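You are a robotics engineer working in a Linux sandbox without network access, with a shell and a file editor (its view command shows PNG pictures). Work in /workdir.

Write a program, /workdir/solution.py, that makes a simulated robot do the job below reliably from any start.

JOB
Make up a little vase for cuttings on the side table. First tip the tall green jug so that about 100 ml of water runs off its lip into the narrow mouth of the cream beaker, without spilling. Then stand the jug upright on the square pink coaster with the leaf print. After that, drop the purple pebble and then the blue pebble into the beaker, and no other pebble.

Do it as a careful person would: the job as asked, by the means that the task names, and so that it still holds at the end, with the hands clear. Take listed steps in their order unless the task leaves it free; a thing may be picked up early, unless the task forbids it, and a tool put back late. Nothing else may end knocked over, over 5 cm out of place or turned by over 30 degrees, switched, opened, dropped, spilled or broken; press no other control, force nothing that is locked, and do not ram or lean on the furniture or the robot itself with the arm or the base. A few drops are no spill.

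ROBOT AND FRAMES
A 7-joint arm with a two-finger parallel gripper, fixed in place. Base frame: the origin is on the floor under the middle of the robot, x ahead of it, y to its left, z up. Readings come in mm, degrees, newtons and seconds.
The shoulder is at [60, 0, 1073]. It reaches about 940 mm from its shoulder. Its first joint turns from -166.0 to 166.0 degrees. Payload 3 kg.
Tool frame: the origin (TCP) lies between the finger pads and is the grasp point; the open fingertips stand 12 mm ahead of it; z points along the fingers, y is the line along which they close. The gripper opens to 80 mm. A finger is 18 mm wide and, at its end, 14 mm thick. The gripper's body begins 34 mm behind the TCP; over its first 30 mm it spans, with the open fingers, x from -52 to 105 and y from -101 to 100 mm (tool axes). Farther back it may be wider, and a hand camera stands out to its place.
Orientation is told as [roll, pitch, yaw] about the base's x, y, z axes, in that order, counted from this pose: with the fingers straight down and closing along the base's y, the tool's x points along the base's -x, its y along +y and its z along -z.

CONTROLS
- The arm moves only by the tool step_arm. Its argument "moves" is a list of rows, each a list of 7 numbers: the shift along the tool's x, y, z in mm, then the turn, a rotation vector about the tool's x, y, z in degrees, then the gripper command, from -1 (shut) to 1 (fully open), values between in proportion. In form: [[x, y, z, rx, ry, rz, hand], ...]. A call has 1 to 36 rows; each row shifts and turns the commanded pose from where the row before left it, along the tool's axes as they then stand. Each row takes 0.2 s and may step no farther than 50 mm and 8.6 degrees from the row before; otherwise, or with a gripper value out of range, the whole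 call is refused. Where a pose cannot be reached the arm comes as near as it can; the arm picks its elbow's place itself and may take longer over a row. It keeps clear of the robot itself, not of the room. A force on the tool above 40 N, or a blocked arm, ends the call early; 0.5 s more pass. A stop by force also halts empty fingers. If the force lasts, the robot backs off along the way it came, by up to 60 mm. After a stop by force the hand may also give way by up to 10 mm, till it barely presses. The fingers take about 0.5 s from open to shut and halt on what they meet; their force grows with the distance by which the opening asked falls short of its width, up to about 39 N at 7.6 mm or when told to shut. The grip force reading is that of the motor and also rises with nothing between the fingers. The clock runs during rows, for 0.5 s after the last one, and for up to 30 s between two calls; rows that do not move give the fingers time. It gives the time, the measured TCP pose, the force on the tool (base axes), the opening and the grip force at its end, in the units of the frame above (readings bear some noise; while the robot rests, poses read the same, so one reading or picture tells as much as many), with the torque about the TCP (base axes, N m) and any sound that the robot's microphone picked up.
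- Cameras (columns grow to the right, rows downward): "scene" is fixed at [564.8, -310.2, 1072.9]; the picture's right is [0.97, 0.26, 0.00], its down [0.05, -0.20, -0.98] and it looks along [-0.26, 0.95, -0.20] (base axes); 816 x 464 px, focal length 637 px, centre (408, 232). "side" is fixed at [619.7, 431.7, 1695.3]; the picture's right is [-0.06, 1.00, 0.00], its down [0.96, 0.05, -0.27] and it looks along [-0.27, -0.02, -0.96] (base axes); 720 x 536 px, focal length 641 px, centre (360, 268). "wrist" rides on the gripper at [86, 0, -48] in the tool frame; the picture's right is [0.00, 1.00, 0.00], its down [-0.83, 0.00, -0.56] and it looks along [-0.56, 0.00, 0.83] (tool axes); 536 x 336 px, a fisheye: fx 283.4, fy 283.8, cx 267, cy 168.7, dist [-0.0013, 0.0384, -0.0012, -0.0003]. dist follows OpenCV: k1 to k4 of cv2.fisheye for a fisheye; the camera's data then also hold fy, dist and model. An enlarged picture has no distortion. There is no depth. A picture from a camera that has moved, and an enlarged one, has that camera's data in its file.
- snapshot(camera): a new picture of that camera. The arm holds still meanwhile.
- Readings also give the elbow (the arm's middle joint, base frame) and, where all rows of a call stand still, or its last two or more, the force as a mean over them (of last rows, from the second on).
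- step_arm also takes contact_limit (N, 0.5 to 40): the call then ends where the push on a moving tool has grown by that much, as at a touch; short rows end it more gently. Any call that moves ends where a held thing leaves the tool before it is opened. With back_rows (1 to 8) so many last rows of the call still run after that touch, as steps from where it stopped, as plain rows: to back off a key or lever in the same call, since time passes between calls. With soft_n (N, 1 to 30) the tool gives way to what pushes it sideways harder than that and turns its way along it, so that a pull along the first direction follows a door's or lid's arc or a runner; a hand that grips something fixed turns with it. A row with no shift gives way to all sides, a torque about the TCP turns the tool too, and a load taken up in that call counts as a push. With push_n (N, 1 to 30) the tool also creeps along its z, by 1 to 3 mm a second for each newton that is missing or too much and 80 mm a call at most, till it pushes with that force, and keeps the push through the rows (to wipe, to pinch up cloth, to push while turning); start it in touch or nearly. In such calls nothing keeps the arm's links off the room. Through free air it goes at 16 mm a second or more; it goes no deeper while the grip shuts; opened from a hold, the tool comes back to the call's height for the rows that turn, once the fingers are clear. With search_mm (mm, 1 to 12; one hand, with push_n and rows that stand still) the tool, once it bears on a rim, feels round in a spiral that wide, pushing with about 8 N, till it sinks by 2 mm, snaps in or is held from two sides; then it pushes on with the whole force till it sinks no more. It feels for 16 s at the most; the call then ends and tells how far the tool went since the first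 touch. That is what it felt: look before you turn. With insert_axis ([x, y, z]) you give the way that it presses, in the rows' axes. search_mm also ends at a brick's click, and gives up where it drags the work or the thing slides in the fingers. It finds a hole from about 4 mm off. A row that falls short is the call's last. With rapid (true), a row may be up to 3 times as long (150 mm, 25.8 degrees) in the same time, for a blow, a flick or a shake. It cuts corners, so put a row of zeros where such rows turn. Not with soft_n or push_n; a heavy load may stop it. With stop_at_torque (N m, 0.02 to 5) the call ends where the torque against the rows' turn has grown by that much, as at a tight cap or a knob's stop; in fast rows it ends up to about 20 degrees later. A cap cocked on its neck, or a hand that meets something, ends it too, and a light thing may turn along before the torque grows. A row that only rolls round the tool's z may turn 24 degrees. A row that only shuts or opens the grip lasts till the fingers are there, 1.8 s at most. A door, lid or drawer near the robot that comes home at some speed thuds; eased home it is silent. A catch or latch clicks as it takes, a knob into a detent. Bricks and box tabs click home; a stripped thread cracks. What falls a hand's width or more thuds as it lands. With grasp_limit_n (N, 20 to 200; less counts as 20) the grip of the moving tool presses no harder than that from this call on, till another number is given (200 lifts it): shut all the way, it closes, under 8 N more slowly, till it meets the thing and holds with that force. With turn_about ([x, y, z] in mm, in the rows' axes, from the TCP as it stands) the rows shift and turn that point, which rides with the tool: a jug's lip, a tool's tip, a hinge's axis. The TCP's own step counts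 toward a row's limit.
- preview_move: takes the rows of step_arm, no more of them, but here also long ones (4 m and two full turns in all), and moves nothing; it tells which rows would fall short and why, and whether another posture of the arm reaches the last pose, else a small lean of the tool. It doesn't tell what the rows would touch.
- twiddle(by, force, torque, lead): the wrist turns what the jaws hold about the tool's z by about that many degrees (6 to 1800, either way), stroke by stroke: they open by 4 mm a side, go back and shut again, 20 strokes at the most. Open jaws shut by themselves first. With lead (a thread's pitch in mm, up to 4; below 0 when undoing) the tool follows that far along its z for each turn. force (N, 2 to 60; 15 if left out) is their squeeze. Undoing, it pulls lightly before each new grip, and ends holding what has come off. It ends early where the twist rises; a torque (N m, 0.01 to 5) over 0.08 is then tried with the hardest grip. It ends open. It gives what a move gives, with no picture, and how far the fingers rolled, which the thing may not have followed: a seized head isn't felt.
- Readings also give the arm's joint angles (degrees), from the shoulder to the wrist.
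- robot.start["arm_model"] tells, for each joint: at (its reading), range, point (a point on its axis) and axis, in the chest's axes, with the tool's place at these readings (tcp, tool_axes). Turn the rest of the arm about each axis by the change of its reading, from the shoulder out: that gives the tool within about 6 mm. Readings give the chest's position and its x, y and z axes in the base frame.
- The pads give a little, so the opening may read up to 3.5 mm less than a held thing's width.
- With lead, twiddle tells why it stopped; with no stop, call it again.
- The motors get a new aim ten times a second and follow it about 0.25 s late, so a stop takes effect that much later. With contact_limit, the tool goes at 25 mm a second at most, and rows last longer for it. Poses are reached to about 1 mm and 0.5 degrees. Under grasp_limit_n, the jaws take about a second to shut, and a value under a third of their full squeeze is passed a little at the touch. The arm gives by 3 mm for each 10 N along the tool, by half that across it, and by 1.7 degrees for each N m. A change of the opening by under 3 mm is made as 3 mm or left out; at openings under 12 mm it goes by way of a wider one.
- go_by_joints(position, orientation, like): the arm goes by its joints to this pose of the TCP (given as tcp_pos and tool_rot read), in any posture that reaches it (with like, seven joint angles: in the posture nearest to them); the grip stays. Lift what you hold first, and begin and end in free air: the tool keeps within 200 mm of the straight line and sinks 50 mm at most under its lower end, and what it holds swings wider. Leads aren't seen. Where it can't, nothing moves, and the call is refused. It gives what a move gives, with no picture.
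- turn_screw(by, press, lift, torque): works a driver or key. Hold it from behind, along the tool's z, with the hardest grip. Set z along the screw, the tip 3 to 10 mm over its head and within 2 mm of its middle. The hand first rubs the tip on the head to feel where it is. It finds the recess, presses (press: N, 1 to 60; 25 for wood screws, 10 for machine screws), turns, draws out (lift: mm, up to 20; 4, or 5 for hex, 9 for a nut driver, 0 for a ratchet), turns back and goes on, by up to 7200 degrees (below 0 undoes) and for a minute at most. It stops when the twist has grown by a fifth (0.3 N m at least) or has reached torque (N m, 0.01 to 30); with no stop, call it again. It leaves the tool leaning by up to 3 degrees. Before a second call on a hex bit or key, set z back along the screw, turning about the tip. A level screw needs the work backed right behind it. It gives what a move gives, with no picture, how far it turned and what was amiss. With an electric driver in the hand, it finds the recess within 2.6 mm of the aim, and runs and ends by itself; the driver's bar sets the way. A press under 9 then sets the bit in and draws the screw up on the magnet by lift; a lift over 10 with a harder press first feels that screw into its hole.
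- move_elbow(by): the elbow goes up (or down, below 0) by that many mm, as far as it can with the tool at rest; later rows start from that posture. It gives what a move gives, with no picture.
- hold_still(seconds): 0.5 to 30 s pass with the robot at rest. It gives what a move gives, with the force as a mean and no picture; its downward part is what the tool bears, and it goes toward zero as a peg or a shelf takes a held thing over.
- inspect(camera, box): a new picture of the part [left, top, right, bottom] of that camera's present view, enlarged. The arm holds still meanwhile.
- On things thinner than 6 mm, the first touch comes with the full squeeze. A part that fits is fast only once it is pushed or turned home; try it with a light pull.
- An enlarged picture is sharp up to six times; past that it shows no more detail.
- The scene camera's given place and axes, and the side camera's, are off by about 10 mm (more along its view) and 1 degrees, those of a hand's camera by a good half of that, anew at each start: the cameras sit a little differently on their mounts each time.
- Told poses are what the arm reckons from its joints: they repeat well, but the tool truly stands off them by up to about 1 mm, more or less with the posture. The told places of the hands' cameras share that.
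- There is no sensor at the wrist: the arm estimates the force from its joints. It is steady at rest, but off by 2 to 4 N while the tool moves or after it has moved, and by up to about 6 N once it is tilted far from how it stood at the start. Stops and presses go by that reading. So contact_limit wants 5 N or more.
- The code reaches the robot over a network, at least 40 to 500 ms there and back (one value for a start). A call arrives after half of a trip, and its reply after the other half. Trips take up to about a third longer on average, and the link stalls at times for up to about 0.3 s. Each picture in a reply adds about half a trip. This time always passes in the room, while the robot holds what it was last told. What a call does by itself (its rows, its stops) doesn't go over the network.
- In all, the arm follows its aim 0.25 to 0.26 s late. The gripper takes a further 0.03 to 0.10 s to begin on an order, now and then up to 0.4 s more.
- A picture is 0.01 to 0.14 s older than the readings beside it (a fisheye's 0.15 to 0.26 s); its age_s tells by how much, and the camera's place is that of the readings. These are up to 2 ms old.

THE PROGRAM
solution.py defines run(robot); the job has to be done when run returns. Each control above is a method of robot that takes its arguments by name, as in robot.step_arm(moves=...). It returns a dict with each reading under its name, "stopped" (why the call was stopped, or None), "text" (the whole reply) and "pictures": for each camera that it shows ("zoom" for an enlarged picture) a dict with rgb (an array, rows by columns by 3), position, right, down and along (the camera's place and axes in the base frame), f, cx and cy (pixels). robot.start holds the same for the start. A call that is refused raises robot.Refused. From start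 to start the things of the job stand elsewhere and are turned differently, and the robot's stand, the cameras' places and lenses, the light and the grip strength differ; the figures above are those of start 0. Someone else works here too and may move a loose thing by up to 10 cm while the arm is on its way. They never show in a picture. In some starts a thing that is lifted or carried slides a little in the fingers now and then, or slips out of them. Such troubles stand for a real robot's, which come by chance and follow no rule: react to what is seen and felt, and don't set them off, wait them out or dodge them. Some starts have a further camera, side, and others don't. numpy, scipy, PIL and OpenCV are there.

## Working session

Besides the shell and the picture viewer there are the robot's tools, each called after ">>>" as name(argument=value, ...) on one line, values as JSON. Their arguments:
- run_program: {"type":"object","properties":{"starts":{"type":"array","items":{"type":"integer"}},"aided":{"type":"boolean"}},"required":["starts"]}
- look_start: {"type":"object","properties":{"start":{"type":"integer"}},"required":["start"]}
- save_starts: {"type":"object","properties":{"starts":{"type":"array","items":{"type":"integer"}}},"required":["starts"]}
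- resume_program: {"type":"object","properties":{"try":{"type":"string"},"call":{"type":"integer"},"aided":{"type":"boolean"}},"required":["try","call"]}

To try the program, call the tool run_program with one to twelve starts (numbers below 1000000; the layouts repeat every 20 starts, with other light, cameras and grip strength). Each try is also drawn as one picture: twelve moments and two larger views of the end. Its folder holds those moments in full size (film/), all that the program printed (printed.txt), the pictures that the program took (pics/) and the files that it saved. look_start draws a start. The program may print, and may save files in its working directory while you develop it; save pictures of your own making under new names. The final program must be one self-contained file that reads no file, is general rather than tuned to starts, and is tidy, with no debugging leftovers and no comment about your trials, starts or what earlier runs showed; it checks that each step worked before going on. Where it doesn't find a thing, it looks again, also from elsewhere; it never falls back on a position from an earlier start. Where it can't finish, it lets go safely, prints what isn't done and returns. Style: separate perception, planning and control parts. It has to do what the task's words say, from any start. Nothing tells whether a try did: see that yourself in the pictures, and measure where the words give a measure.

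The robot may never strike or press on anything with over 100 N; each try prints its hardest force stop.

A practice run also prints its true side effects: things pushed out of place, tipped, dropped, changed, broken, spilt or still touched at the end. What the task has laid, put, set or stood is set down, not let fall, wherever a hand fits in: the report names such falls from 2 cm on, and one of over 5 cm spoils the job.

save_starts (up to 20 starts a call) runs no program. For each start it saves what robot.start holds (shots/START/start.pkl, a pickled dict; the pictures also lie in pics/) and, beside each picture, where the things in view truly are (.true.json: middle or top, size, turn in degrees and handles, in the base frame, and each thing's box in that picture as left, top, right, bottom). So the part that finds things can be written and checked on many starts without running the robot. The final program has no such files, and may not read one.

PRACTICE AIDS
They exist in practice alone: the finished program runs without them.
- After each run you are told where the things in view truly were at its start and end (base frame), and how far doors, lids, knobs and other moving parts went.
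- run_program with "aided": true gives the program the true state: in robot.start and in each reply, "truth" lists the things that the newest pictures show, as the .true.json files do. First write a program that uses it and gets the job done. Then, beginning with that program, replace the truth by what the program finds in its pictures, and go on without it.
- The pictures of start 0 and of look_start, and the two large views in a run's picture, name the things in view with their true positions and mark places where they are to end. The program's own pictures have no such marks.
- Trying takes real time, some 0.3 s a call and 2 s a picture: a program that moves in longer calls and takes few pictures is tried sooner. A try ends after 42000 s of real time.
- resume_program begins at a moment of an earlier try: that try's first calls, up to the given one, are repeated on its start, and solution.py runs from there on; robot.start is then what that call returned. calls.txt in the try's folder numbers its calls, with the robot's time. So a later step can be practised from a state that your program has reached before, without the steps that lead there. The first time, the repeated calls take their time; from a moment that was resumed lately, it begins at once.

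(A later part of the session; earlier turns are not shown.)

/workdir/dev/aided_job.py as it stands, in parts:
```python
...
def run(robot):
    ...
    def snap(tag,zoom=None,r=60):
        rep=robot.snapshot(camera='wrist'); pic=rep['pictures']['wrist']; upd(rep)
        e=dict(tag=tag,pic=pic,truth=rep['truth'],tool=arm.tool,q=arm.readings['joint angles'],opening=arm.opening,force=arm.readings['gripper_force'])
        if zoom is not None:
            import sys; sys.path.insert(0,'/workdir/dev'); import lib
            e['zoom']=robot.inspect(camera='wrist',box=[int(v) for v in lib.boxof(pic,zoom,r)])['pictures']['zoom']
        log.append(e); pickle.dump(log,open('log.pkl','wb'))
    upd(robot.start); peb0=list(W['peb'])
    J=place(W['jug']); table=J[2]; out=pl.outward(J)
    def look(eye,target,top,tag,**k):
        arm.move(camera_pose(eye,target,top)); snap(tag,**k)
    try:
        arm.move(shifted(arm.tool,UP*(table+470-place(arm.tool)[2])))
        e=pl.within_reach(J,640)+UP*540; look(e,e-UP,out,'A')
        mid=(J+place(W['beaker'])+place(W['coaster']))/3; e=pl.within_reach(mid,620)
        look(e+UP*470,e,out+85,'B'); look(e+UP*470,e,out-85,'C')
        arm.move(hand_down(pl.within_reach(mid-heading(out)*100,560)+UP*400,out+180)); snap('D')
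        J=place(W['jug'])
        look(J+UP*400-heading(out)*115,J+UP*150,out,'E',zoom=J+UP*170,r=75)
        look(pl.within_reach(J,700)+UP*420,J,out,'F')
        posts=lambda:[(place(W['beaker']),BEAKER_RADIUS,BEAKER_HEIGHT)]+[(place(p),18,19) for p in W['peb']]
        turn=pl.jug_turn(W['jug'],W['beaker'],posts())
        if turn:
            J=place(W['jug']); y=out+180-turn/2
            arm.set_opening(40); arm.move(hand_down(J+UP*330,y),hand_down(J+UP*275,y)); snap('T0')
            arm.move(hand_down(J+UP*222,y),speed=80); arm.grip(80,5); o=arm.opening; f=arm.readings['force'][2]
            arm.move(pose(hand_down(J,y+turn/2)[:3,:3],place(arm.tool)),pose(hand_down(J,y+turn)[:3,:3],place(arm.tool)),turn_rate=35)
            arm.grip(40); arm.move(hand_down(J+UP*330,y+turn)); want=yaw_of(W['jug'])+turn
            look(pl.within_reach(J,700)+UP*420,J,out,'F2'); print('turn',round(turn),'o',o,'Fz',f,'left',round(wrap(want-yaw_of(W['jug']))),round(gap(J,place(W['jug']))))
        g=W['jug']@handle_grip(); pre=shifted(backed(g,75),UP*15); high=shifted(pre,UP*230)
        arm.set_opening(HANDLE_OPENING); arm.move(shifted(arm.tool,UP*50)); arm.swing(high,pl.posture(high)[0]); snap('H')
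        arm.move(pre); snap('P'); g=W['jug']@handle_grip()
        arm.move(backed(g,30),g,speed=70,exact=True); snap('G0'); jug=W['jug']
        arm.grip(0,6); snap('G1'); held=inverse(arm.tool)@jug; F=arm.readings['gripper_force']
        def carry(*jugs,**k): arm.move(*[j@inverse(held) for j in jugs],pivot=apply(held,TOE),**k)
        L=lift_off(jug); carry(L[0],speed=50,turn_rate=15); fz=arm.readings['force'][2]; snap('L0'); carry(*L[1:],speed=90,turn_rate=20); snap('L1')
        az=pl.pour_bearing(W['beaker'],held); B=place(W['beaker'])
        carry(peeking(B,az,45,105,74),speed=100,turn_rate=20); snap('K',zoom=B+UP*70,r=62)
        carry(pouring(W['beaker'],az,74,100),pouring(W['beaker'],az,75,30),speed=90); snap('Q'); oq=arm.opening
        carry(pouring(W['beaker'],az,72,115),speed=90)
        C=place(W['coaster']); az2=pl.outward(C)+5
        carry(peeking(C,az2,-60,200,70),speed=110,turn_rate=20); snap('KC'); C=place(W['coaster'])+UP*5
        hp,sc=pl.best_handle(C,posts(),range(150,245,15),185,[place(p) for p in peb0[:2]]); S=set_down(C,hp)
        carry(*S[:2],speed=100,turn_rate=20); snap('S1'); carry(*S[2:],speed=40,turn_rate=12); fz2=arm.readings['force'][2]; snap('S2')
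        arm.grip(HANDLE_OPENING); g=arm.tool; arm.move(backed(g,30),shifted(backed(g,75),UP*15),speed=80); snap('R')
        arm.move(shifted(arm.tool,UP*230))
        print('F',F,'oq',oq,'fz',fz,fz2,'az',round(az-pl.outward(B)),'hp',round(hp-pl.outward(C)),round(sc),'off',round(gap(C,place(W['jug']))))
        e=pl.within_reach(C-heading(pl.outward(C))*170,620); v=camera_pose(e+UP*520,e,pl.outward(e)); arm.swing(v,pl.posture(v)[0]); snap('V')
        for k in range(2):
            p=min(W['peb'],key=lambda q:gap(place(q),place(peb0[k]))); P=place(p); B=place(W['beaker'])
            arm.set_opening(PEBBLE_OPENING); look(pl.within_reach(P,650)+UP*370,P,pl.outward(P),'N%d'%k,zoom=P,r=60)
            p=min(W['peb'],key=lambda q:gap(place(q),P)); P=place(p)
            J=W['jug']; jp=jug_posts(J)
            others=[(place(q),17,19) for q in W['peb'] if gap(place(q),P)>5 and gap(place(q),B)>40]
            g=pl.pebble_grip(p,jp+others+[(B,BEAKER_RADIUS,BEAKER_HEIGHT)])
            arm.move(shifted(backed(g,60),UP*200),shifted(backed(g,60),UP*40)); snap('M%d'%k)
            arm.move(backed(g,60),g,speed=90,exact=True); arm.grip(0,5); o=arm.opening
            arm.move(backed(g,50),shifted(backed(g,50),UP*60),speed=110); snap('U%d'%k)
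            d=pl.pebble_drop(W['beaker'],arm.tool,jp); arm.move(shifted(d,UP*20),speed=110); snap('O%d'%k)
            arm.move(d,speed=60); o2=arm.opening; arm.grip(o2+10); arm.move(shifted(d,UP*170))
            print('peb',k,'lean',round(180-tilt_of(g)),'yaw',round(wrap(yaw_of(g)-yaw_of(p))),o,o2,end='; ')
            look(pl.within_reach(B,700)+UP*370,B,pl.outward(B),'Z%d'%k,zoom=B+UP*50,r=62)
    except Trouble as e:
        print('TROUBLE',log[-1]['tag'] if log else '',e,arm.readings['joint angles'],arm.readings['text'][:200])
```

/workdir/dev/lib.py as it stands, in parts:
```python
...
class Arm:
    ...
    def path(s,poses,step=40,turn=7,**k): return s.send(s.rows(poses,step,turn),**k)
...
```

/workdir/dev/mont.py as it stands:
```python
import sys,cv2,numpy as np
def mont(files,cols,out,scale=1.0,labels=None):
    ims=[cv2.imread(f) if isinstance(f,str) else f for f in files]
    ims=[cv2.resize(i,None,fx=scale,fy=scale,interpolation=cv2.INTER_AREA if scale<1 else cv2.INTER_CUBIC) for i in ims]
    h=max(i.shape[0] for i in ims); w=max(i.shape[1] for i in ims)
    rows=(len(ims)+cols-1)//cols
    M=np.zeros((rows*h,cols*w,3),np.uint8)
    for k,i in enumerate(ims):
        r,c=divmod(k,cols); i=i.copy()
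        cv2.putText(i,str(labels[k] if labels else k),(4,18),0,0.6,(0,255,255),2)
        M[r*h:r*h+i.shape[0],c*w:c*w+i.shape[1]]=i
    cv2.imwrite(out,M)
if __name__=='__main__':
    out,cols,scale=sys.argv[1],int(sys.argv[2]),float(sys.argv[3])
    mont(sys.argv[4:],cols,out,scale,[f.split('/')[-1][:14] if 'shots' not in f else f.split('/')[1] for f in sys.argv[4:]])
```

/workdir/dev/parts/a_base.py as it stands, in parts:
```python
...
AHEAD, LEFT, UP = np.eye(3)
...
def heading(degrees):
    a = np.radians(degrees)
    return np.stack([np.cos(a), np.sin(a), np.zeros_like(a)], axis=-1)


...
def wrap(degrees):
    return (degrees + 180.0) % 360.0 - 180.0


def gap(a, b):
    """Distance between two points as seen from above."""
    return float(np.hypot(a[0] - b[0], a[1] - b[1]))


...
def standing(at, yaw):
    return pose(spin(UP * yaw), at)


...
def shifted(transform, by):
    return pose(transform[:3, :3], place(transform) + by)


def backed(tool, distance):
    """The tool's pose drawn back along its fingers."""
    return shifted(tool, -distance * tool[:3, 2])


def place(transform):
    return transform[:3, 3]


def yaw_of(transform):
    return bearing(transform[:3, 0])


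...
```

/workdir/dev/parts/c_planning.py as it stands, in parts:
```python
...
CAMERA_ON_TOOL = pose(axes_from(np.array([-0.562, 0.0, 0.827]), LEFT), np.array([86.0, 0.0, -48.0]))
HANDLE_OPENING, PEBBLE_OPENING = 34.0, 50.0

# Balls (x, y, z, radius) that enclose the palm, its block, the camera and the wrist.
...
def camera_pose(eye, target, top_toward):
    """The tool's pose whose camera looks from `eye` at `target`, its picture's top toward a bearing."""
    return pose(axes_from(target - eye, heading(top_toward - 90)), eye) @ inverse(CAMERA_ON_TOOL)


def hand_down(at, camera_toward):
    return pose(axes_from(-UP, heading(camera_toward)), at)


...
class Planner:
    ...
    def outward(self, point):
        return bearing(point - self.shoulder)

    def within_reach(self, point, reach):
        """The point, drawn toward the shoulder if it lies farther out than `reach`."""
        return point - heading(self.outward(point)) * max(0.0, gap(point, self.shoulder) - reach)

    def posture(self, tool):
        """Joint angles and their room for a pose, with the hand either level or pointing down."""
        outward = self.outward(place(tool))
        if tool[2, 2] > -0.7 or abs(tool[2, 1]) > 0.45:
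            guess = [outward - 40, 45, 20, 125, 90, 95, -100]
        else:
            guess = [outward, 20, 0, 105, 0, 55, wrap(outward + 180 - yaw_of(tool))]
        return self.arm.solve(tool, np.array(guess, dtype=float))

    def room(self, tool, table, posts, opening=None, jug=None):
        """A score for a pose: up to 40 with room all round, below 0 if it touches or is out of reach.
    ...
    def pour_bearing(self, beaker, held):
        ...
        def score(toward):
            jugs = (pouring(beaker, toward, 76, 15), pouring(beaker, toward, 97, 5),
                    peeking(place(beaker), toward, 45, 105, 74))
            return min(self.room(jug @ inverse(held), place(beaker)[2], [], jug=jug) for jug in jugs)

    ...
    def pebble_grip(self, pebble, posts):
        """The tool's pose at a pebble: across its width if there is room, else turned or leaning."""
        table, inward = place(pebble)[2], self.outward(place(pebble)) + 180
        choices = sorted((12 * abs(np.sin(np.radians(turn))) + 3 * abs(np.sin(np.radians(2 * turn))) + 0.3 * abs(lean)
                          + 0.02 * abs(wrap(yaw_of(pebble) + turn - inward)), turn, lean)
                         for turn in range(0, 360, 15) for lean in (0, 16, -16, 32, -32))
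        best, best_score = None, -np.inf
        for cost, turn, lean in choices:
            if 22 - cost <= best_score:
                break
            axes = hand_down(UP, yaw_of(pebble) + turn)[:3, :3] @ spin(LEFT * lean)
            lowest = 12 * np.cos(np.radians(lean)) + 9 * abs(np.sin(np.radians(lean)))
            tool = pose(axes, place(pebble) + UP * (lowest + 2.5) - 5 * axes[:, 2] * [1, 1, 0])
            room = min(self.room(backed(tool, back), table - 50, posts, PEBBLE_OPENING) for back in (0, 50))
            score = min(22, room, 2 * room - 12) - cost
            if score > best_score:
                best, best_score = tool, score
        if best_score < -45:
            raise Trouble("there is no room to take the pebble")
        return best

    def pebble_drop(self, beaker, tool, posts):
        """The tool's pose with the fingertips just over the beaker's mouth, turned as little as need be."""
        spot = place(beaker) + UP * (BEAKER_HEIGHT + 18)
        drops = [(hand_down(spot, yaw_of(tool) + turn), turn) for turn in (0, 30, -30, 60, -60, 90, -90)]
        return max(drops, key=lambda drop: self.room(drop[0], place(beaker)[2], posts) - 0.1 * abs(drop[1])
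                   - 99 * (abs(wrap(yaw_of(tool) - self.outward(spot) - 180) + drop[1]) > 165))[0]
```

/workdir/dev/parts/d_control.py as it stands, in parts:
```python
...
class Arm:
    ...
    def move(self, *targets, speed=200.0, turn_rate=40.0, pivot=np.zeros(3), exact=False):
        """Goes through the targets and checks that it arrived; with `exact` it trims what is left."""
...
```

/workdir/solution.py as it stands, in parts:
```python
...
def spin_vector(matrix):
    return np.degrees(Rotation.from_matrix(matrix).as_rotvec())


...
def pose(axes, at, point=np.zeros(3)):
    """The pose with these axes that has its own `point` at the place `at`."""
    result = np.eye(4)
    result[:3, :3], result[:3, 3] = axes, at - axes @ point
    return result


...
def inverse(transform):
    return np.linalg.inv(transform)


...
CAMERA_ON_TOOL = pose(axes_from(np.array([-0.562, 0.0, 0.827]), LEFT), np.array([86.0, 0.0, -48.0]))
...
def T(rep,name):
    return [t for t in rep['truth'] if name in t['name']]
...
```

>>> run_program(starts=[0,3,4,5,6,7,8,10,11,13,15,16], aided=true)

```text
start 0: the program ran to its end; ended at 6 s after 3 calls; force stops 0; side effects: none; picture: runs/021_start0/film.png
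truly, at the start (base frame, mm): enamel jug middle [512.0, 413.0, 805.0], turned 135.0 degrees; stoneware beaker middle [415.0, 521.0, 732.0], turned 84.0 degrees; printed coaster middle [647.0, 566.0, 692.0], turned -70.0 degrees; polished pebble middle [340.0, 421.0, 699.0], turned -94.0 degrees; polished pebble middle [286.0, 482.0, 699.0], turned 102.0 degrees
truly, at the end (base frame, mm): enamel jug middle [512.0, 413.0, 805.0], turned 135.0 degrees; stoneware beaker middle [415.0, 521.0, 732.0], turned 84.0 degrees; printed coaster middle [647.0, 566.0, 692.0], turned -70.0 degrees; polished pebble middle [340.0, 421.0, 699.0], turned -94.0 degrees; polished pebble middle [286.0, 482.0, 699.0], turned 102.0 degrees
TROUBLE  the arm fell short of its aim [-22.9, -34.5, 63.9, 128.8, 54.1, 48.3, 118.8] time_s: 5.7
tcp_pos: [417.7, 428.5, 1146.0]
tool_rot: [8.8, 28.1, -103.1]
force: [-0.2, 2.3, 0.3]
wrist_torque: [-0.3, -0.09, -0.07]
opening: 80.0
gripper_force: 0.1
joint angles: [-22.9, -34.5, 63.9,

start 3: the program ran to its end; ended at 11 s after 5 calls; force stops 0; side effects: none; picture: runs/021_start3/film.png
truly, at the start (base frame, mm): enamel jug middle [693.0, -5.0, 805.0], turned 90.0 degrees; stoneware beaker middle [743.0, 200.0, 732.0], turned -44.0 degrees; printed coaster middle [887.0, 135.0, 692.0], turned -87.0 degrees; polished pebble middle [649.0, 95.0, 699.0], turned -22.0 degrees; polished pebble middle [640.0, 220.0, 699.0], turned 23.0 degrees
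truly, at the end (base frame, mm): enamel jug middle [693.0, -5.0, 805.0], turned 90.0 degrees; stoneware beaker middle [743.0, 200.0, 732.0], turned -44.0 degrees; printed coaster middle [887.0, 135.0, 692.0], turned -87.0 degrees; polished pebble middle [649.0, 95.0, 699.0], turned -22.0 degrees; polished pebble middle [640.0, 220.0, 699.0], turned 23.0 degrees
TROUBLE A the arm fell short of its aim [110.3, -98.6, -67.6, 110.6, -73.2, 84.1, -208.7] time_s: 10.5
tcp_pos: [665.9, 42.9, 1084.0]
tool_rot: [-0.2, 34.2, -109.4]
force: [1.4, 0.0, -0.4]
wrist_torque: [0.0, 0.28, 0.03]
opening: 80.1
gripper_force: 0.0
joint angles: [110.3, -98.6, -67.6,

start 4: the program ran to its end; ended at 10 s after 3 calls; force stops 0; side effects: none; picture: runs/021_start4/film.png
truly, at the start (base frame, mm): enamel jug middle [468.0, 284.0, 805.0], turned -41.0 degrees; stoneware beaker middle [413.0, 498.0, 732.0], turned -135.0 degrees; printed coaster middle [595.0, 468.0, 692.0], turned 24.0 degrees; polished pebble middle [393.0, 406.0, 699.0], turned 7.0 degrees; polished pebble middle [266.0, 361.0, 699.0], turned 39.0 degrees
truly, at the end (base frame, mm): enamel jug middle [468.0, 284.0, 805.0], turned -41.0 degrees; stoneware beaker middle [413.0, 498.0, 732.0], turned -135.0 degrees; printed coaster middle [595.0, 468.0, 692.0], turned 24.0 degrees; polished pebble middle [393.0, 406.0, 699.0], turned 7.0 degrees; polished pebble middle [266.0, 361.0, 699.0], turned 39.0 degrees
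TROUBLE  the arm fell short of its aim [-56.5, -98.6, 50.5, 149.1, 90.0, 100.9, 118.5] time_s: 9.4
tcp_pos: [418.4, 235.8, 1142.6]
tool_rot: [2.8, 33.3, -137.3]
force: [-0.4, -1.8, 0.6]
wrist_torque: [-0.05, 0.05, 0.18]
opening: 80.0
gripper_force: 0.1
joint angles: [-56.5, -98.6, 50.5,

start 5: the program ran to its end; ended at 7 s after 3 calls; force stops 0; side effects: none; picture: runs/021_start5/film.png
truly, at the start (base frame, mm): enamel jug middle [461.0, 220.0, 805.0], turned 135.0 degrees; stoneware beaker middle [358.0, 422.0, 732.0], turned -144.0 degrees; printed coaster middle [597.0, 334.0, 692.0], turned 132.0 degrees; polished pebble middle [417.0, 359.0, 699.0], turned -55.0 degrees; polished pebble middle [276.0, 284.0, 699.0], turned 47.0 degrees; polished pebble middle [409.0, 479.0, 699.0], turned -135.0 degrees
truly, at the end (base frame, mm): enamel jug middle [461.0, 220.0, 805.0], turned 135.0 degrees; stoneware beaker middle [358.0, 422.0, 732.0], turned -144.0 degrees; printed coaster middle [597.0, 334.0, 692.0], turned 132.0 degrees; polished pebble middle [417.0, 359.0, 699.0], turned -55.0 degrees; polished pebble middle [276.0, 284.0, 699.0], turned 47.0 degrees
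TROUBLE  the arm fell short of its aim [-0.1, -50.4, 32.5, 153.2, 46.4, 50.3, 118.5] time_s: 6.6
tcp_pos: [380.3, 253.7, 1145.8]
tool_rot: [10.1, 28.3, -111.5]
force: [1.1, 1.7, 0.5]
wrist_torque: [-0.28, -0.17, -0.14]
opening: 79.9
gripper_force: 0.1
joint angles: [-0.1, -50.4, 32.5,

start 6: the program ran to its end; ended at 6 s after 3 calls; force stops 0; side effects: none; picture: runs/021_start6/film.png
truly, at the start (base frame, mm): enamel jug middle [526.0, 425.0, 805.0], turned -47.0 degrees; stoneware beaker middle [344.0, 610.0, 732.0], turned -142.0 degrees; printed coaster middle [594.0, 675.0, 692.0], turned -6.0 degrees; polished pebble middle [462.0, 540.0, 699.0], turned 3.0 degrees; polished pebble middle [384.0, 529.0, 699.0], turned 82.0 degrees
truly, at the end (base frame, mm): enamel jug middle [526.0, 425.0, 805.0], turned -47.0 degrees; stoneware beaker middle [344.0, 610.0, 732.0], turned -142.0 degrees; printed coaster middle [594.0, 675.0, 692.0], turned -6.0 degrees; polished pebble middle [462.0, 540.0, 699.0], turned 3.0 degrees; polished pebble middle [384.0, 529.0, 699.0], turned 82.0 degrees
TROUBLE  the arm fell short of its aim [-41.0, -54.3, 65.7, 130.4, 74.2, 61.9, 118.8] time_s: 6.3
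tcp_pos: [468.3, 367.0, 1144.1]
tool_rot: [4.3, 32.0, -122.3]
force: [3.7, 0.5, -0.8]
wrist_torque: [-0.08, 0.38, 0.07]
opening: 80.0
gripper_force: 0.1
joint angles: [-41.0, -54.3, 65.7,

start 7: the program ran to its end; ended at 6 s after 3 calls; force stops 0; side effects: none; picture: runs/021_start7/film.png
truly, at the start (base frame, mm): enamel jug middle [469.0, 195.0, 805.0], turned -52.0 degrees; stoneware beaker middle [322.0, 418.0, 732.0], turned 36.0 degrees; printed coaster middle [537.0, 401.0, 692.0], turned -101.0 degrees; polished pebble middle [276.0, 241.0, 699.0], turned 160.0 degrees; polished pebble middle [325.0, 291.0, 699.0], turned -14.0 degrees; polished pebble middle [392.0, 463.0, 699.0], turned -135.0 degrees
truly, at the end (base frame, mm): enamel jug middle [469.0, 195.0, 805.0], turned -52.0 degrees; stoneware beaker middle [322.0, 418.0, 732.0], turned 36.0 degrees; printed coaster middle [537.0, 401.0, 692.0], turned -101.0 degrees; polished pebble middle [276.0, 241.0, 699.0], turned 160.0 degrees; polished pebble middle [325.0, 291.0, 699.0], turned -14.0 degrees
TROUBLE  the arm fell short of its aim [-0.7, -56.0, 29.5, 157.0, 45.2, 52.6, 118.5] time_s: 6.0
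tcp_pos: [372.1, 219.1, 1145.6]
tool_rot: [10.7, 28.2, -114.1]
force: [-0.1, 1.4, -1.7]
wrist_torque: [0.08, -0.19, 0.0]
opening: 80.0
gripper_force: 0.1
joint angles: [-0.7, -56.0, 29.5,

start 8: the program ran to its end; ended at 7 s after 3 calls; force stops 0; side effects: none; picture: runs/021_start8/film.png
truly, at the start (base frame, mm): enamel jug middle [644.0, 404.0, 805.0], turned 135.0 degrees; stoneware beaker middle [475.0, 543.0, 732.0], turned -115.0 degrees; printed coaster middle [739.0, 534.0, 692.0], turned 142.0 degrees; polished pebble middle [577.0, 478.0, 699.0], turned -65.0 degrees; polished pebble middle [484.0, 400.0, 699.0], turned -2.0 degrees
truly, at the end (base frame, mm): enamel jug middle [644.0, 404.0, 805.0], turned 135.0 degrees; stoneware beaker middle [475.0, 543.0, 732.0], turned -115.0 degrees; printed coaster middle [739.0, 534.0, 692.0], turned 142.0 degrees; polished pebble middle [577.0, 478.0, 699.0], turned -65.0 degrees; polished pebble middle [484.0, 400.0, 699.0], turned -2.0 degrees
TROUBLE  the arm fell short of its aim [-15.1, -34.9, 52.5, 136.2, 50.0, 45.9, 118.6] time_s: 6.6
tcp_pos: [431.2, 362.2, 1144.7]
tool_rot: [9.9, 27.8, -106.9]
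force: [1.9, 1.8, 1.0]
wrist_torque: [-0.2, 0.44, -0.1]
opening: 80.0
gripper_force: 0.1
joint angles: [-15.1, -34.9, 52.5, 13

start 10: the program ran to its end; ended at 8 s after 3 calls; force stops 0; side effects: none; picture: runs/021_start10/film.png
truly, at the start (base frame, mm): enamel jug middle [495.0, 254.0, 805.0], turned 135.0 degrees; stoneware beaker middle [366.0, 310.0, 732.0], turned -39.0 degrees; printed coaster middle [665.0, 375.0, 692.0], turned -6.0 degrees; polished pebble middle [419.0, 148.0, 699.0], turned -76.0 degrees; polished pebble middle [246.0, 327.0, 699.0], turned -93.0 degrees
truly, at the end (base frame, mm): enamel jug middle [495.0, 254.0, 805.0], turned 135.0 degrees; stoneware beaker middle [366.0, 310.0, 732.0], turned -39.0 degrees; printed coaster middle [665.0, 375.0, 692.0], turned -6.0 degrees; polished pebble middle [419.0, 148.0, 699.0], turned -76.0 degrees; polished pebble middle [246.0, 327.0, 699.0], turned -93.0 degrees
TROUBLE  the arm fell short of its aim [-57.6, -84.6, 56.7, 142.0, 88.4, 87.5, 118.5] time_s: 8.0
tcp_pos: [476.1, 237.1, 1142.3]
tool_rot: [2.8, 33.5, -139.8]
force: [0.6, -0.7, 0.5]
wrist_torque: [-0.14, 0.05, 0.18]
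opening: 80.1
gripper_force: 0.0
joint angles: [-57.6, -84.6, 56.7,

start 11: the program ran to its end; ended at 6 s after 3 calls; force stops 0; side effects: none; picture: runs/021_start11/film.png
truly, at the start (base frame, mm): enamel jug middle [511.0, 386.0, 805.0], turned -131.0 degrees; stoneware beaker middle [399.0, 522.0, 732.0], turned -167.0 degrees; printed coaster middle [618.0, 570.0, 692.0], turned -70.0 degrees; polished pebble middle [478.0, 580.0, 699.0], turned -137.0 degrees; polished pebble middle [310.0, 435.0, 699.0], turned 71.0 degrees
truly, at the end (base frame, mm): enamel jug middle [511.0, 386.0, 805.0], turned -131.0 degrees; stoneware beaker middle [399.0, 522.0, 732.0], turned -167.0 degrees; printed coaster middle [618.0, 570.0, 692.0], turned -70.0 degrees; polished pebble middle [478.0, 580.0, 699.0], turned -137.0 degrees; polished pebble middle [310.0, 435.0, 699.0], turned 71.0 degrees
TROUBLE  the arm fell short of its aim [-20.1, -35.4, 56.0, 134.5, 54.9, 47.2, 118.9] time_s: 6.2
tcp_pos: [441.7, 367.2, 1144.8]
tool_rot: [7.0, 29.9, -111.2]
force: [-2.0, -0.8, -1.4]
wrist_torque: [0.24, -0.22, -0.14]
opening: 80.0
gripper_force: 0.0
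joint angles: [-20.1, -35.4, 56.

start 13: the program ran to its end; ended at 6 s after 3 calls; force stops 0; side effects: none; picture: runs/021_start13/film.png
truly, at the start (base frame, mm): enamel jug middle [674.0, 271.0, 805.0], turned -40.0 degrees; stoneware beaker middle [496.0, 408.0, 732.0], turned -67.0 degrees; printed coaster middle [731.0, 529.0, 692.0], turned 141.0 degrees; polished pebble middle [530.0, 289.0, 699.0], turned -83.0 degrees; polished pebble middle [595.0, 396.0, 699.0], turned -140.0 degrees
truly, at the end (base frame, mm): enamel jug middle [674.0, 271.0, 805.0], turned -40.0 degrees; stoneware beaker middle [496.0, 408.0, 732.0], turned -67.0 degrees; printed coaster middle [731.0, 529.0, 692.0], turned 141.0 degrees; polished pebble middle [530.0, 289.0, 699.0], turned -83.0 degrees; polished pebble middle [595.0, 396.0, 699.0], turned -140.0 degrees
TROUBLE  the arm fell short of its aim [-67.9, -74.5, 64.9, 128.5, 88.2, 78.8, 118.5] time_s: 6.5
tcp_pos: [562.1, 248.3, 1143.1]
tool_rot: [5.1, 32.6, -139.6]
force: [0.5, -0.1, -0.4]
wrist_torque: [0.14, 0.0, 0.05]
opening: 79.9
gripper_force: 0.1
joint angles: [-67.9, -74.5, 64.9, 1

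start 15: the program ran to its end; ended at 7 s after 3 calls; force stops 0; side effects: none; picture: runs/021_start15/film.png
truly, at the start (base frame, mm): enamel jug middle [509.0, 268.0, 805.0], turned 135.0 degrees; stoneware beaker middle [445.0, 385.0, 732.0], turned 125.0 degrees; printed coaster middle [656.0, 365.0, 692.0], turned -130.0 degrees; polished pebble middle [354.0, 344.0, 699.0], turned -15.0 degrees; polished pebble middle [301.0, 402.0, 699.0], turned -56.0 degrees; polished pebble middle [457.0, 527.0, 699.0], turned -135.0 degrees
truly, at the end (base frame, mm): enamel jug middle [509.0, 268.0, 805.0], turned 135.0 degrees; stoneware beaker middle [445.0, 385.0, 732.0], turned 125.0 degrees; printed coaster middle [656.0, 365.0, 692.0], turned -130.0 degrees; polished pebble middle [354.0, 344.0, 699.0], turned -15.0 degrees; polished pebble middle [301.0, 402.0, 699.0], turned -56.0 degrees
TROUBLE  the arm fell short of its aim [-20.3, -38.1, 47.4, 140.6, 53.4, 46.3, 118.5] time_s: 6.4
tcp_pos: [471.1, 276.2, 1145.7]
tool_rot: [7.7, 30.4, -120.2]
force: [-2.1, 0.1, -1.3]
wrist_torque: [-0.14, -0.37, -0.16]
opening: 80.2
gripper_force: 0.1
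joint angles: [-20.3, -38.1, 47.

start 16: the program ran to its end; ended at 8 s after 3 calls; force stops 0; side effects: none; picture: runs/021_start16/film.png
truly, at the start (base frame, mm): enamel jug middle [600.0, 268.0, 805.0], turned -28.0 degrees; stoneware beaker middle [475.0, 475.0, 732.0], turned -136.0 degrees; printed coaster middle [731.0, 480.0, 692.0], turned -179.0 degrees; polished pebble middle [573.0, 422.0, 699.0], turned 61.0 degrees; polished pebble middle [368.0, 397.0, 699.0], turned -68.0 degrees
truly, at the end (base frame, mm): enamel jug middle [600.0, 268.0, 805.0], turned -28.0 degrees; stoneware beaker middle [475.0, 475.0, 732.0], turned -136.0 degrees; printed coaster middle [731.0, 480.0, 692.0], turned -179.0 degrees; polished pebble middle [573.0, 422.0, 699.0], turned 61.0 degrees; polished pebble middle [368.0, 397.0, 699.0], turned -68.0 degrees
TROUBLE  the arm fell short of its aim [-66.9, -79.5, 61.5, 134.1, 90.1, 83.4, 118.6] time_s: 8.2
tcp_pos: [539.3, 225.2, 1142.9]
tool_rot: [3.4, 33.5, -142.8]
force: [0.8, 1.1, 0.0]
wrist_torque: [0.05, 0.09, 0.01]
opening: 80.0
gripper_force: 0.1
joint angles: [-66.9, -79.5, 61.5, 13
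```

```bash
cd /workdir
python3 - <<'E'
s=open('dev/parts/c_planning.py').read()
s=s.replace('''    def posture(self, tool):''','''    def twist(self, tool):
        """How far a hand that points down is turned from the middle of its last joint's range."""
        return wrap(yaw_of(tool) - self.outward(place(tool)) - EASY_YAW)

    def route(self, start, end):
        """Poses from one pose of the hand, pointing down, to another, the way round that the wrist allows."""
        first, last = self.twist(start), self.twist(end)
        if abs(last - first) < 100:
            return [end]
        middle = (place(start) + place(end)) / 2
        return [hand_down(middle, self.outward(middle) + EASY_YAW + (first + last) / 2), end]

    def posture(self, tool):''')
s=s.replace("guess = [outward, 20, 0, 105, 0, 55, wrap(outward + 180 - yaw_of(tool))]","guess = [outward, 20, 0, 105, 0, 55, -45 - self.twist(tool)]")
s=s.replace("HANDLE_OPENING, PEBBLE_OPENING = 34.0, 50.0","HANDLE_OPENING, PEBBLE_OPENING = 34.0, 50.0\nEASY_YAW, MAX_TWIST = 225.0, 145.0  # of a hand that points down, counted from the outward bearing")
s=s.replace("table, inward = place(pebble)[2], self.outward(place(pebble)) + 180","table, easy = place(pebble)[2], self.outward(place(pebble)) + EASY_YAW")
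s=s.replace("wrap(yaw_of(pebble) + turn - inward)), turn, lean)","wrap(yaw_of(pebble) + turn - easy)), turn, lean)")
s=s.replace("for turn in range(0, 360, 15) for lean in (0, 16, -16, 32, -32))","for turn in range(0, 360, 15) for lean in (0, 16, -16, 32, -32)\n                         if abs(wrap(yaw_of(pebble) + turn - easy)) < MAX_TWIST)")
s=s.replace("""        drops = [(hand_down(spot, yaw_of(tool) + turn), turn) for turn in (0, 30, -30, 60, -60, 90, -90)]
        return max(drops, key=lambda drop: self.room(drop[0], place(beaker)[2], posts) - 0.1 * abs(drop[1])
                   - 99 * (abs(wrap(yaw_of(tool) - self.outward(spot) - 180) + drop[1]) > 165))[0]
""","""        twists = np.clip(self.twist(tool) + np.arange(-90, 91, 30), -MAX_TWIST, MAX_TWIST)
        return max((hand_down(spot, self.outward(spot) + EASY_YAW + twist) for twist in twists),
                   key=lambda drop: self.room(drop, place(beaker)[2], posts) - 0.1 * abs(self.twist(drop) - self.twist(tool)))
""")
open('dev/parts/c_planning.py','w').write(s)
s=open('dev/aided_job.py').read()
s=s.replace("arm.move(camera_pose(eye,target,top)); snap(tag,**k)","go(camera_pose(eye,target,top)); snap(tag,**k)")
s=s.replace("    def look(","    def go(t): arm.move(*pl.route(arm.tool,t))\n    def look(")
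s=s.replace("look(e,e-UP,out,'A')","look(e,e-UP,out-25,'A')").replace("look(e+UP*470,e,out+85,'B'); look(e+UP*470,e,out-85,'C')","look(e+UP*470,e,out-110,'B'); look(e+UP*470,e,out+105,'C')")
s=s.replace("arm.move(hand_down(pl.within_reach(mid-heading(out)*100,560)+UP*400,out+180)); snap('D')","go(hand_down(pl.within_reach(mid-heading(out)*100,560)+UP*400,out+180)); snap('D')")
s=s.replace("J+UP*150,out,'E'","J+UP*150,out-25,'E'").replace("J,out,'F'","J,out-25,'F'").replace("J,out,'F2'","J,out-25,'F2'")
s=s.replace("y=out+180-turn/2","y=out+225-turn/2").replace("arm.move(hand_down(J+UP*330,y),hand_down(J+UP*275,y))","go(hand_down(J+UP*330,y)); arm.move(hand_down(J+UP*275,y))")
s=s.replace("v=camera_pose(e+UP*520,e,pl.outward(e))","v=camera_pose(e+UP*520,e,pl.outward(e)-25)").replace("P,pl.outward(P),'N","P,pl.outward(P)-25,'N").replace("B,pl.outward(B),'Z","B,pl.outward(B)-25,'Z")
s=s.replace("arm.move(shifted(backed(g,60),UP*200),shifted(backed(g,60),UP*40))","go(shifted(backed(g,60),UP*220)); arm.move(shifted(backed(g,60),UP*40))")
s=s.replace("arm.readings['text'][:200])","arm.readings['text'][-100:])")
open('dev/aided_job.py','w').write(s)
E
cat dev/parts/a_base.py dev/parts/c_planning.py dev/parts/d_control.py dev/aided_job.py > solution.py; python3 dev/plantest.py | cut -d']' -f2 | tr '\n' ' '
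```

```text
 [0, 0, 39, 40, 0, 150, 21, 40  [0, 0, 40, 40, 0, 60, 26, 40  [16, 0, 34, 40, 16, -60, 32, 40  [0, -165, 26, 40, 0, -180, 20, 40  [16, -90, 22, 40, 0, -180, 40, 40  [16, 0, 13, 40, 0, 180, 19, 40  [0, -165, 31, 40, 16, 180, 20, 40  [0, -165, 32, 40, 0, -90, 35, 40  [0, 15, 12, 40, 0, -30, 29, 40  [0, 0, 40, 40, 0, -180, 40, 40  [0, 0, 40, 40, 16, 30, 26, 40  [0, -180, 4, 40, 0, -180, 36, 40  [16, 0, 20, 40, 0, -165, 29, 40  [0, 0, 30, 40, 32, 75, 23, 40  [0, -180, 40, 40, 16, -180, 27, 40  [16, -180, 30, 40, 0, 0, 37, 40  [0, 135, 14, 40, 0, -30, 31, 40  [0, -105, 25, 40, 16, 45, 29, 40  [0, -180, 31, -10, 0, 0, 40, 39  [0, -15, 22, 38, 0, -180, 40, 27 
```

>>> run_program(starts=[6], aided=true)

```text
start 6: the program ran to its end; ended at 153 s after 91 calls; force stops 0; side effects: none; picture: runs/022_start6/film.png
truly, at the start (base frame, mm): enamel jug middle [526.0, 425.0, 805.0], turned -47.0 degrees; stoneware beaker middle [344.0, 610.0, 732.0], turned -142.0 degrees; printed coaster middle [594.0, 675.0, 692.0], turned -6.0 degrees; polished pebble middle [462.0, 540.0, 699.0], turned 3.0 degrees; polished pebble middle [384.0, 529.0, 699.0], turned 82.0 degrees
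truly, at the end (base frame, mm): enamel jug middle [587.0, 654.0, 810.0], turned 156.0 degrees; stoneware beaker middle [344.0, 609.0, 732.0], turned -142.0 degrees; printed coaster middle [594.0, 675.0, 692.0], turned -6.0 degrees; polished pebble middle [335.0, 615.0, 703.0], turned 25.0 degrees; polished pebble middle [359.0, 606.0, 707.0], turned 60.0 degrees; polished pebble middle [469.0, 719.0, 699.0], turned -135.0 degrees; side table middle [497.0, 564.0, 347.0], turned -135.0 degrees
turn -161 o 64.6 Fz 0.4 left -1 3
F 25.6 oq 12.2 fz -6.3 -0.4 az 15 hp 195 40 off 5
peb 0 lean 0 yaw -15 26.2 26.2; peb 1 lean 16 yaw 180 25.5 25.5;
```

```bash
cd /workdir; cat > dev/showlog.py <<'E'
import sys,pickle,cv2,glob
sys.path.insert(0,'/workdir/dev')
from mont import mont
# showlog.py cols scale runglob tags(comma, 'z' suffix = zoom)
cols,scale=int(sys.argv[1]),float(sys.argv[2]); ims=[];lab=[]
for d in sorted(sum([glob.glob('/workdir/runs/'+g) for g in sys.argv[3].split(',')],[]),key=lambda d:int(d.split('start')[1])):
    log=pickle.load(open(d+'/log.pkl','rb'))
    for t in (sys.argv[4].split(',') if len(sys.argv)>4 else [e['tag'] for e in log]):
        for e in log:
            if e['tag']==t.rstrip('z'): ims.append(e['zoom' if t.endswith('z') else 'pic']['rgb'][...,::-1]); lab.append(d.split('start')[1]+t)
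mont(ims,cols,'/workdir/tmp/a.png',scale,lab)
E
python3 dev/showlog.py 5 0.72 022_start6; python3 - <<'E'
import pickle,sys,numpy as np
sys.path.insert(0,'/workdir')
from solution import *
for e in pickle.load(open('/workdir/runs/022_start6/log.pkl','rb')):
    w=e['pic']; c=inverse(e['tool'])@pose(np.column_stack([w['right'],w['down'],w['along']]),w['position'])
    print(e['tag'],place(c).round(1),spin_vector(CAMERA_ON_TOOL[:3,:3].T@c[:3,:3]).round(2),np.round(e['q']).astype(int).tolist()) if e['tag'] in 'A B C D H P K KC S2 V M0 M1'.split() else 0
E
```

```text
A [ 84.6   0.9 -47.6] [-0.1  -0.06  0.13] [54, -12, -7, 131, -32, 34, -129]
B [ 85.2   1.  -46.9] [ 0.08  0.08 -0.17] [62, 34, 4, 70, -26, 100, -45]
C [ 86.3  -1.2 -47. ] [-0.05  0.06 -0.14] [47, 20, -8, 94, 35, 81, 61]
D [ 87.    0.6 -47.5] [ 0.09 -0.05  0.07] [55, 1, 0, 114, 0, 64, 12]
H [ 87.4   0.8 -47.1] [-0.29  0.04  0.46] [-18, 18, 23, 127, 84, 109, -71]
P [ 87.    0.7 -47.6] [-0.05 -0.14 -0.01] [-13, 52, 18, 113, 71, 102, -89]
K [ 86.9  -1.  -47.2] [0.04 0.01 0.01] [20, 30, 26, 98, 51, 68, 10]
KC [ 86.8  -1.  -47.6] [-0.07  0.02  0.1 ] [10, 43, 18, 78, 54, 68, 11]
S2 [ 87.4   0.5 -47.1] [-0.14 -0.05 -0.03] [13, 81, 38, 62, 74, 79, -67]
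V [ 85.1   0.2 -48.1] [-0.04 -0.01  0.05] [53, -9, 2, 130, -31, 31, -129]
M0 [ 85.2   1.3 -47. ] [ 0.01  0.01 -0.02] [47, 43, 7, 97, -8, 40, -110]
M1 [ 86.9   1.  -47.3] [0.07 0.04 0.02] [54, 31, 5, 124, 20, 11, -44]
```

View /workdir/tmp/a.png

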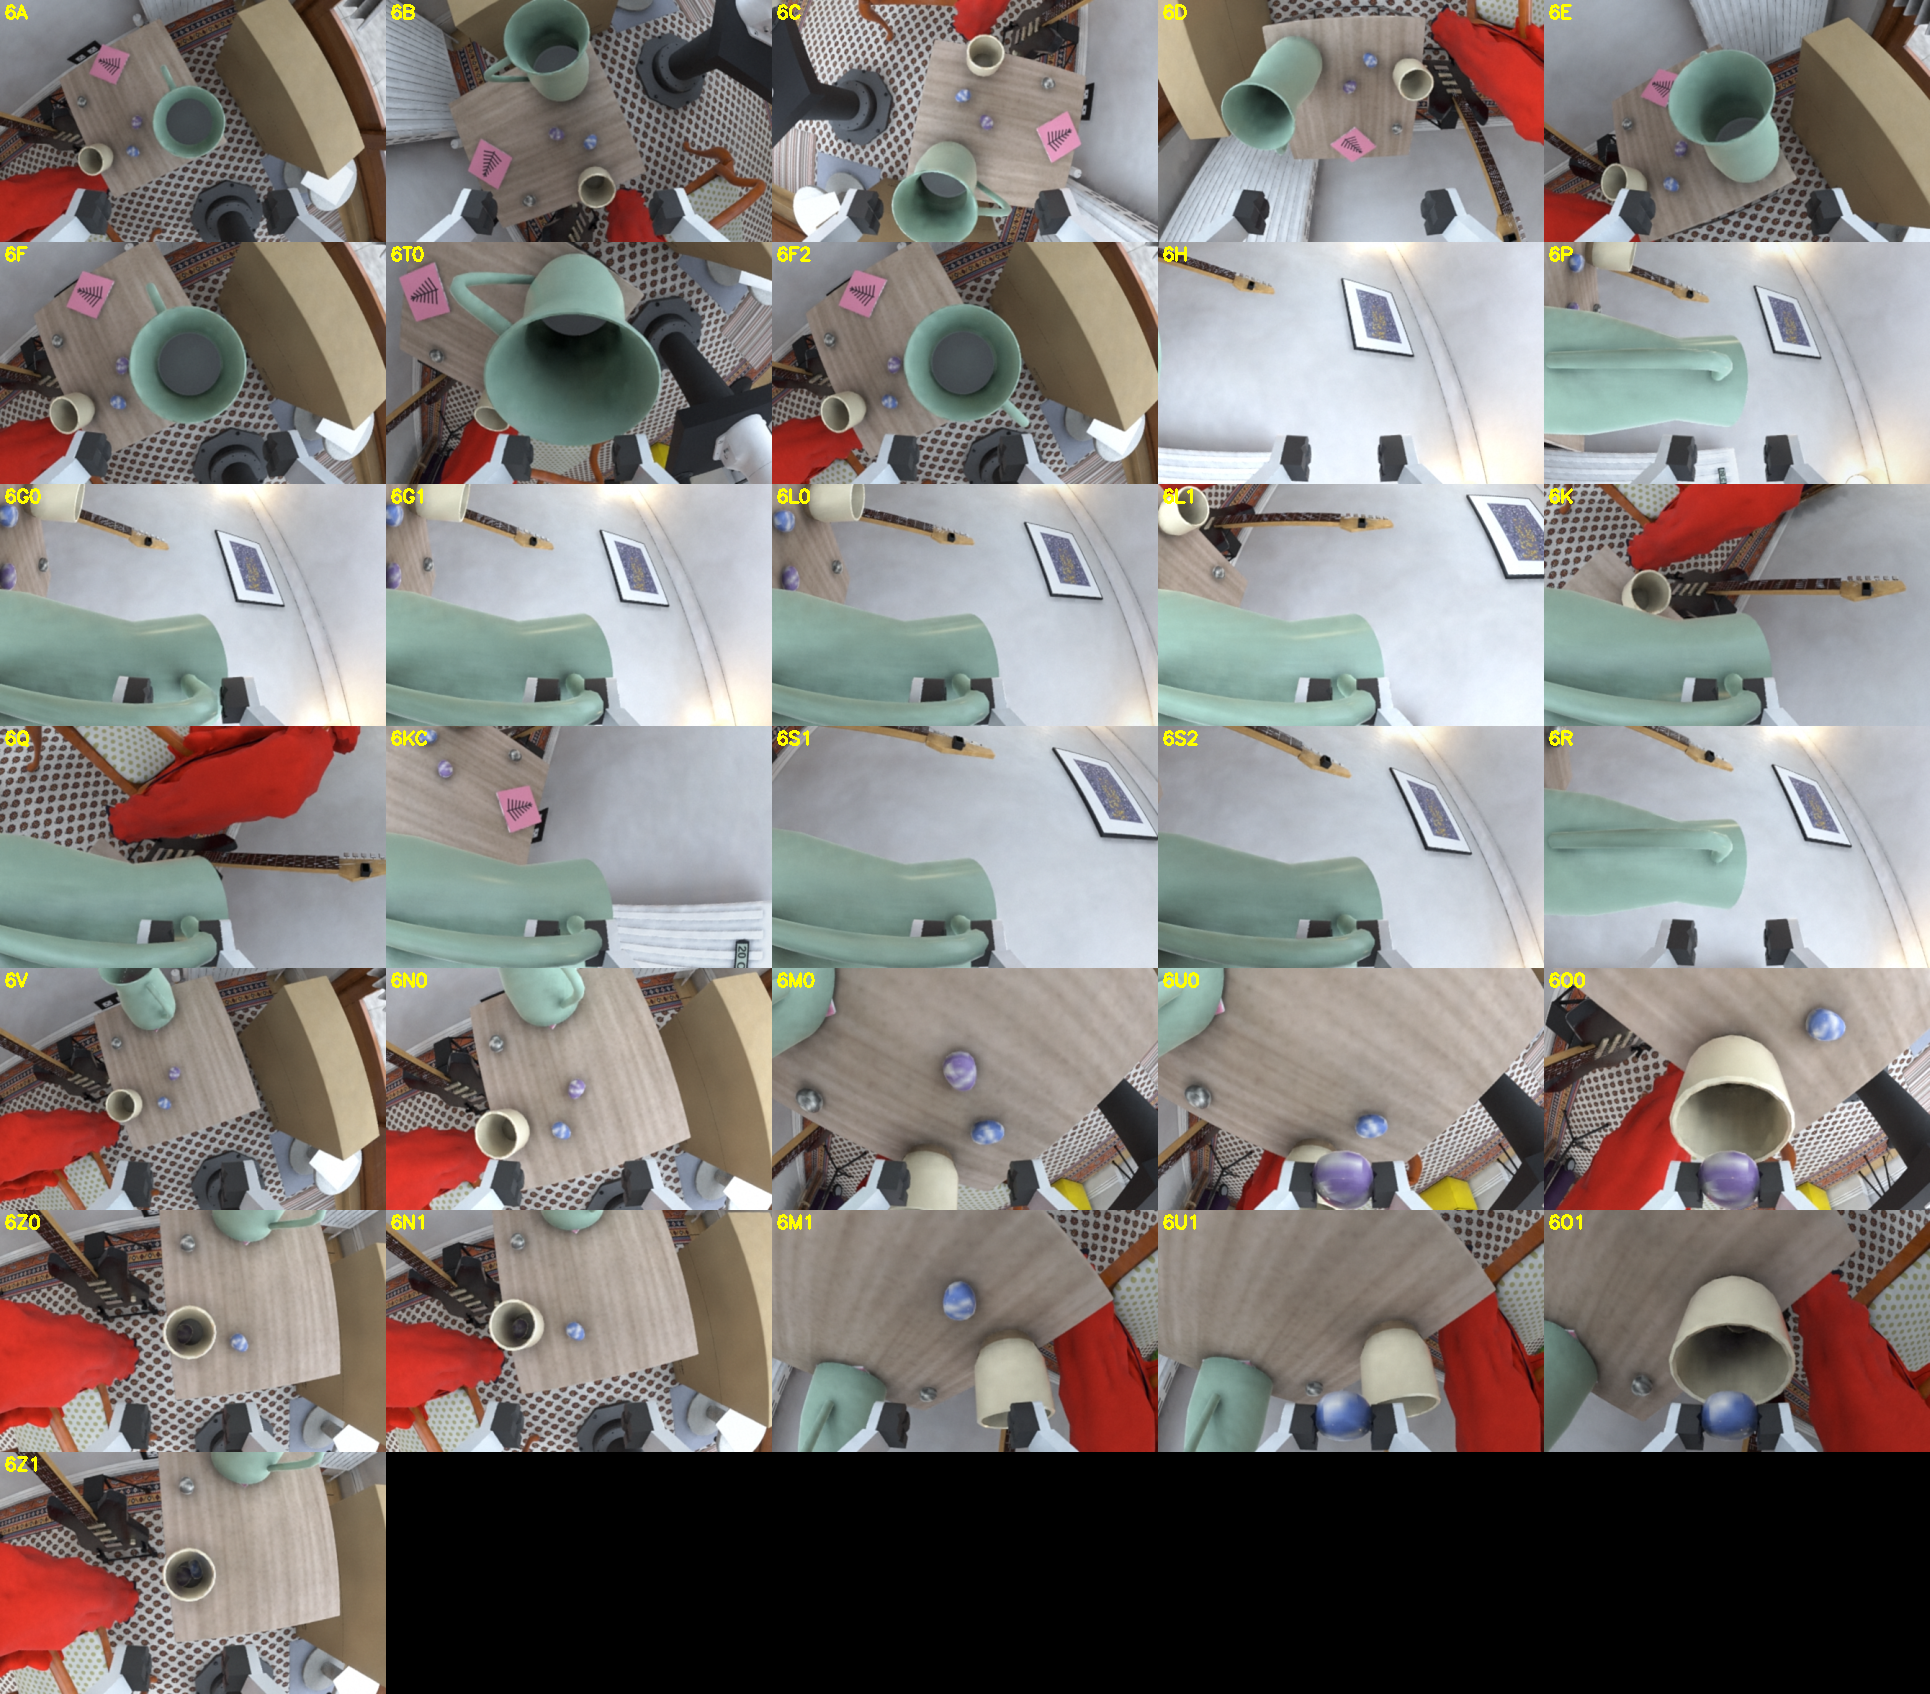

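```bash
cd /workdir
python3 - <<'E'
import pickle,sys,numpy as np
sys.path.insert(0,'/workdir')
from solution import *
D=[]
for e in pickle.load(open('/workdir/runs/022_start6/log.pkl','rb')):
    w=e['pic']; c=e['tool']@CAMERA_ON_TOOL; Rw=np.column_stack([w['right'],w['down'],w['along']])
    D.append(np.r_[w['position']-place(c),spin_vector(Rw@c[:3,:3].T)])
D=np.array(D); print(np.median(D,0).round(2),D.std(0).round(2))
s=open('dev/parts/c_planning.py').read()
s=s.replace("twists = np.clip(self.twist(tool) + np.arange(-90, 91, 30), -MAX_TWIST, MAX_TWIST)","twists = [self.twist(tool), *np.linspace(-MAX_TWIST, MAX_TWIST, 11)]")
s=s.replace("45, 105, 74","45, 115, 74")
open('dev/parts/c_planning.py','w').write(s)
s=open('dev/aided_job.py').read()
s=s.replace("        look(J+UP*400-heading(out)*115,J+UP*150,out-25,'E',zoom=J+UP*170,r=75)\n","")
s=s.replace("look(pl.within_reach(J,700)+UP*420,J,out-25,'F')","look(J+UP*390,J,out-25,'F',zoom=J+UP*230,r=60)").replace("45,105,74","45,115,74")
s=s.replace("arm.move(shifted(d,UP*20),speed=110)","arm.move(*pl.route(arm.tool,shifted(d,UP*20)),speed=110)")
s=s.replace("'off',round(gap(C,place(W['jug']))))","'off',place(inverse(standing(C,hp))@W['jug'])[:2].round())")
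open('dev/aided_job.py','w').write(s)
E
cat dev/parts/a_base.py dev/parts/c_planning.py dev/parts/d_control.py dev/aided_job.py > solution.py
```

```text
[-1.08 -0.42 -0.64 -0.02  0.04 -0.  ] [0.42 0.32 0.56 0.1  0.1  0.08]
```

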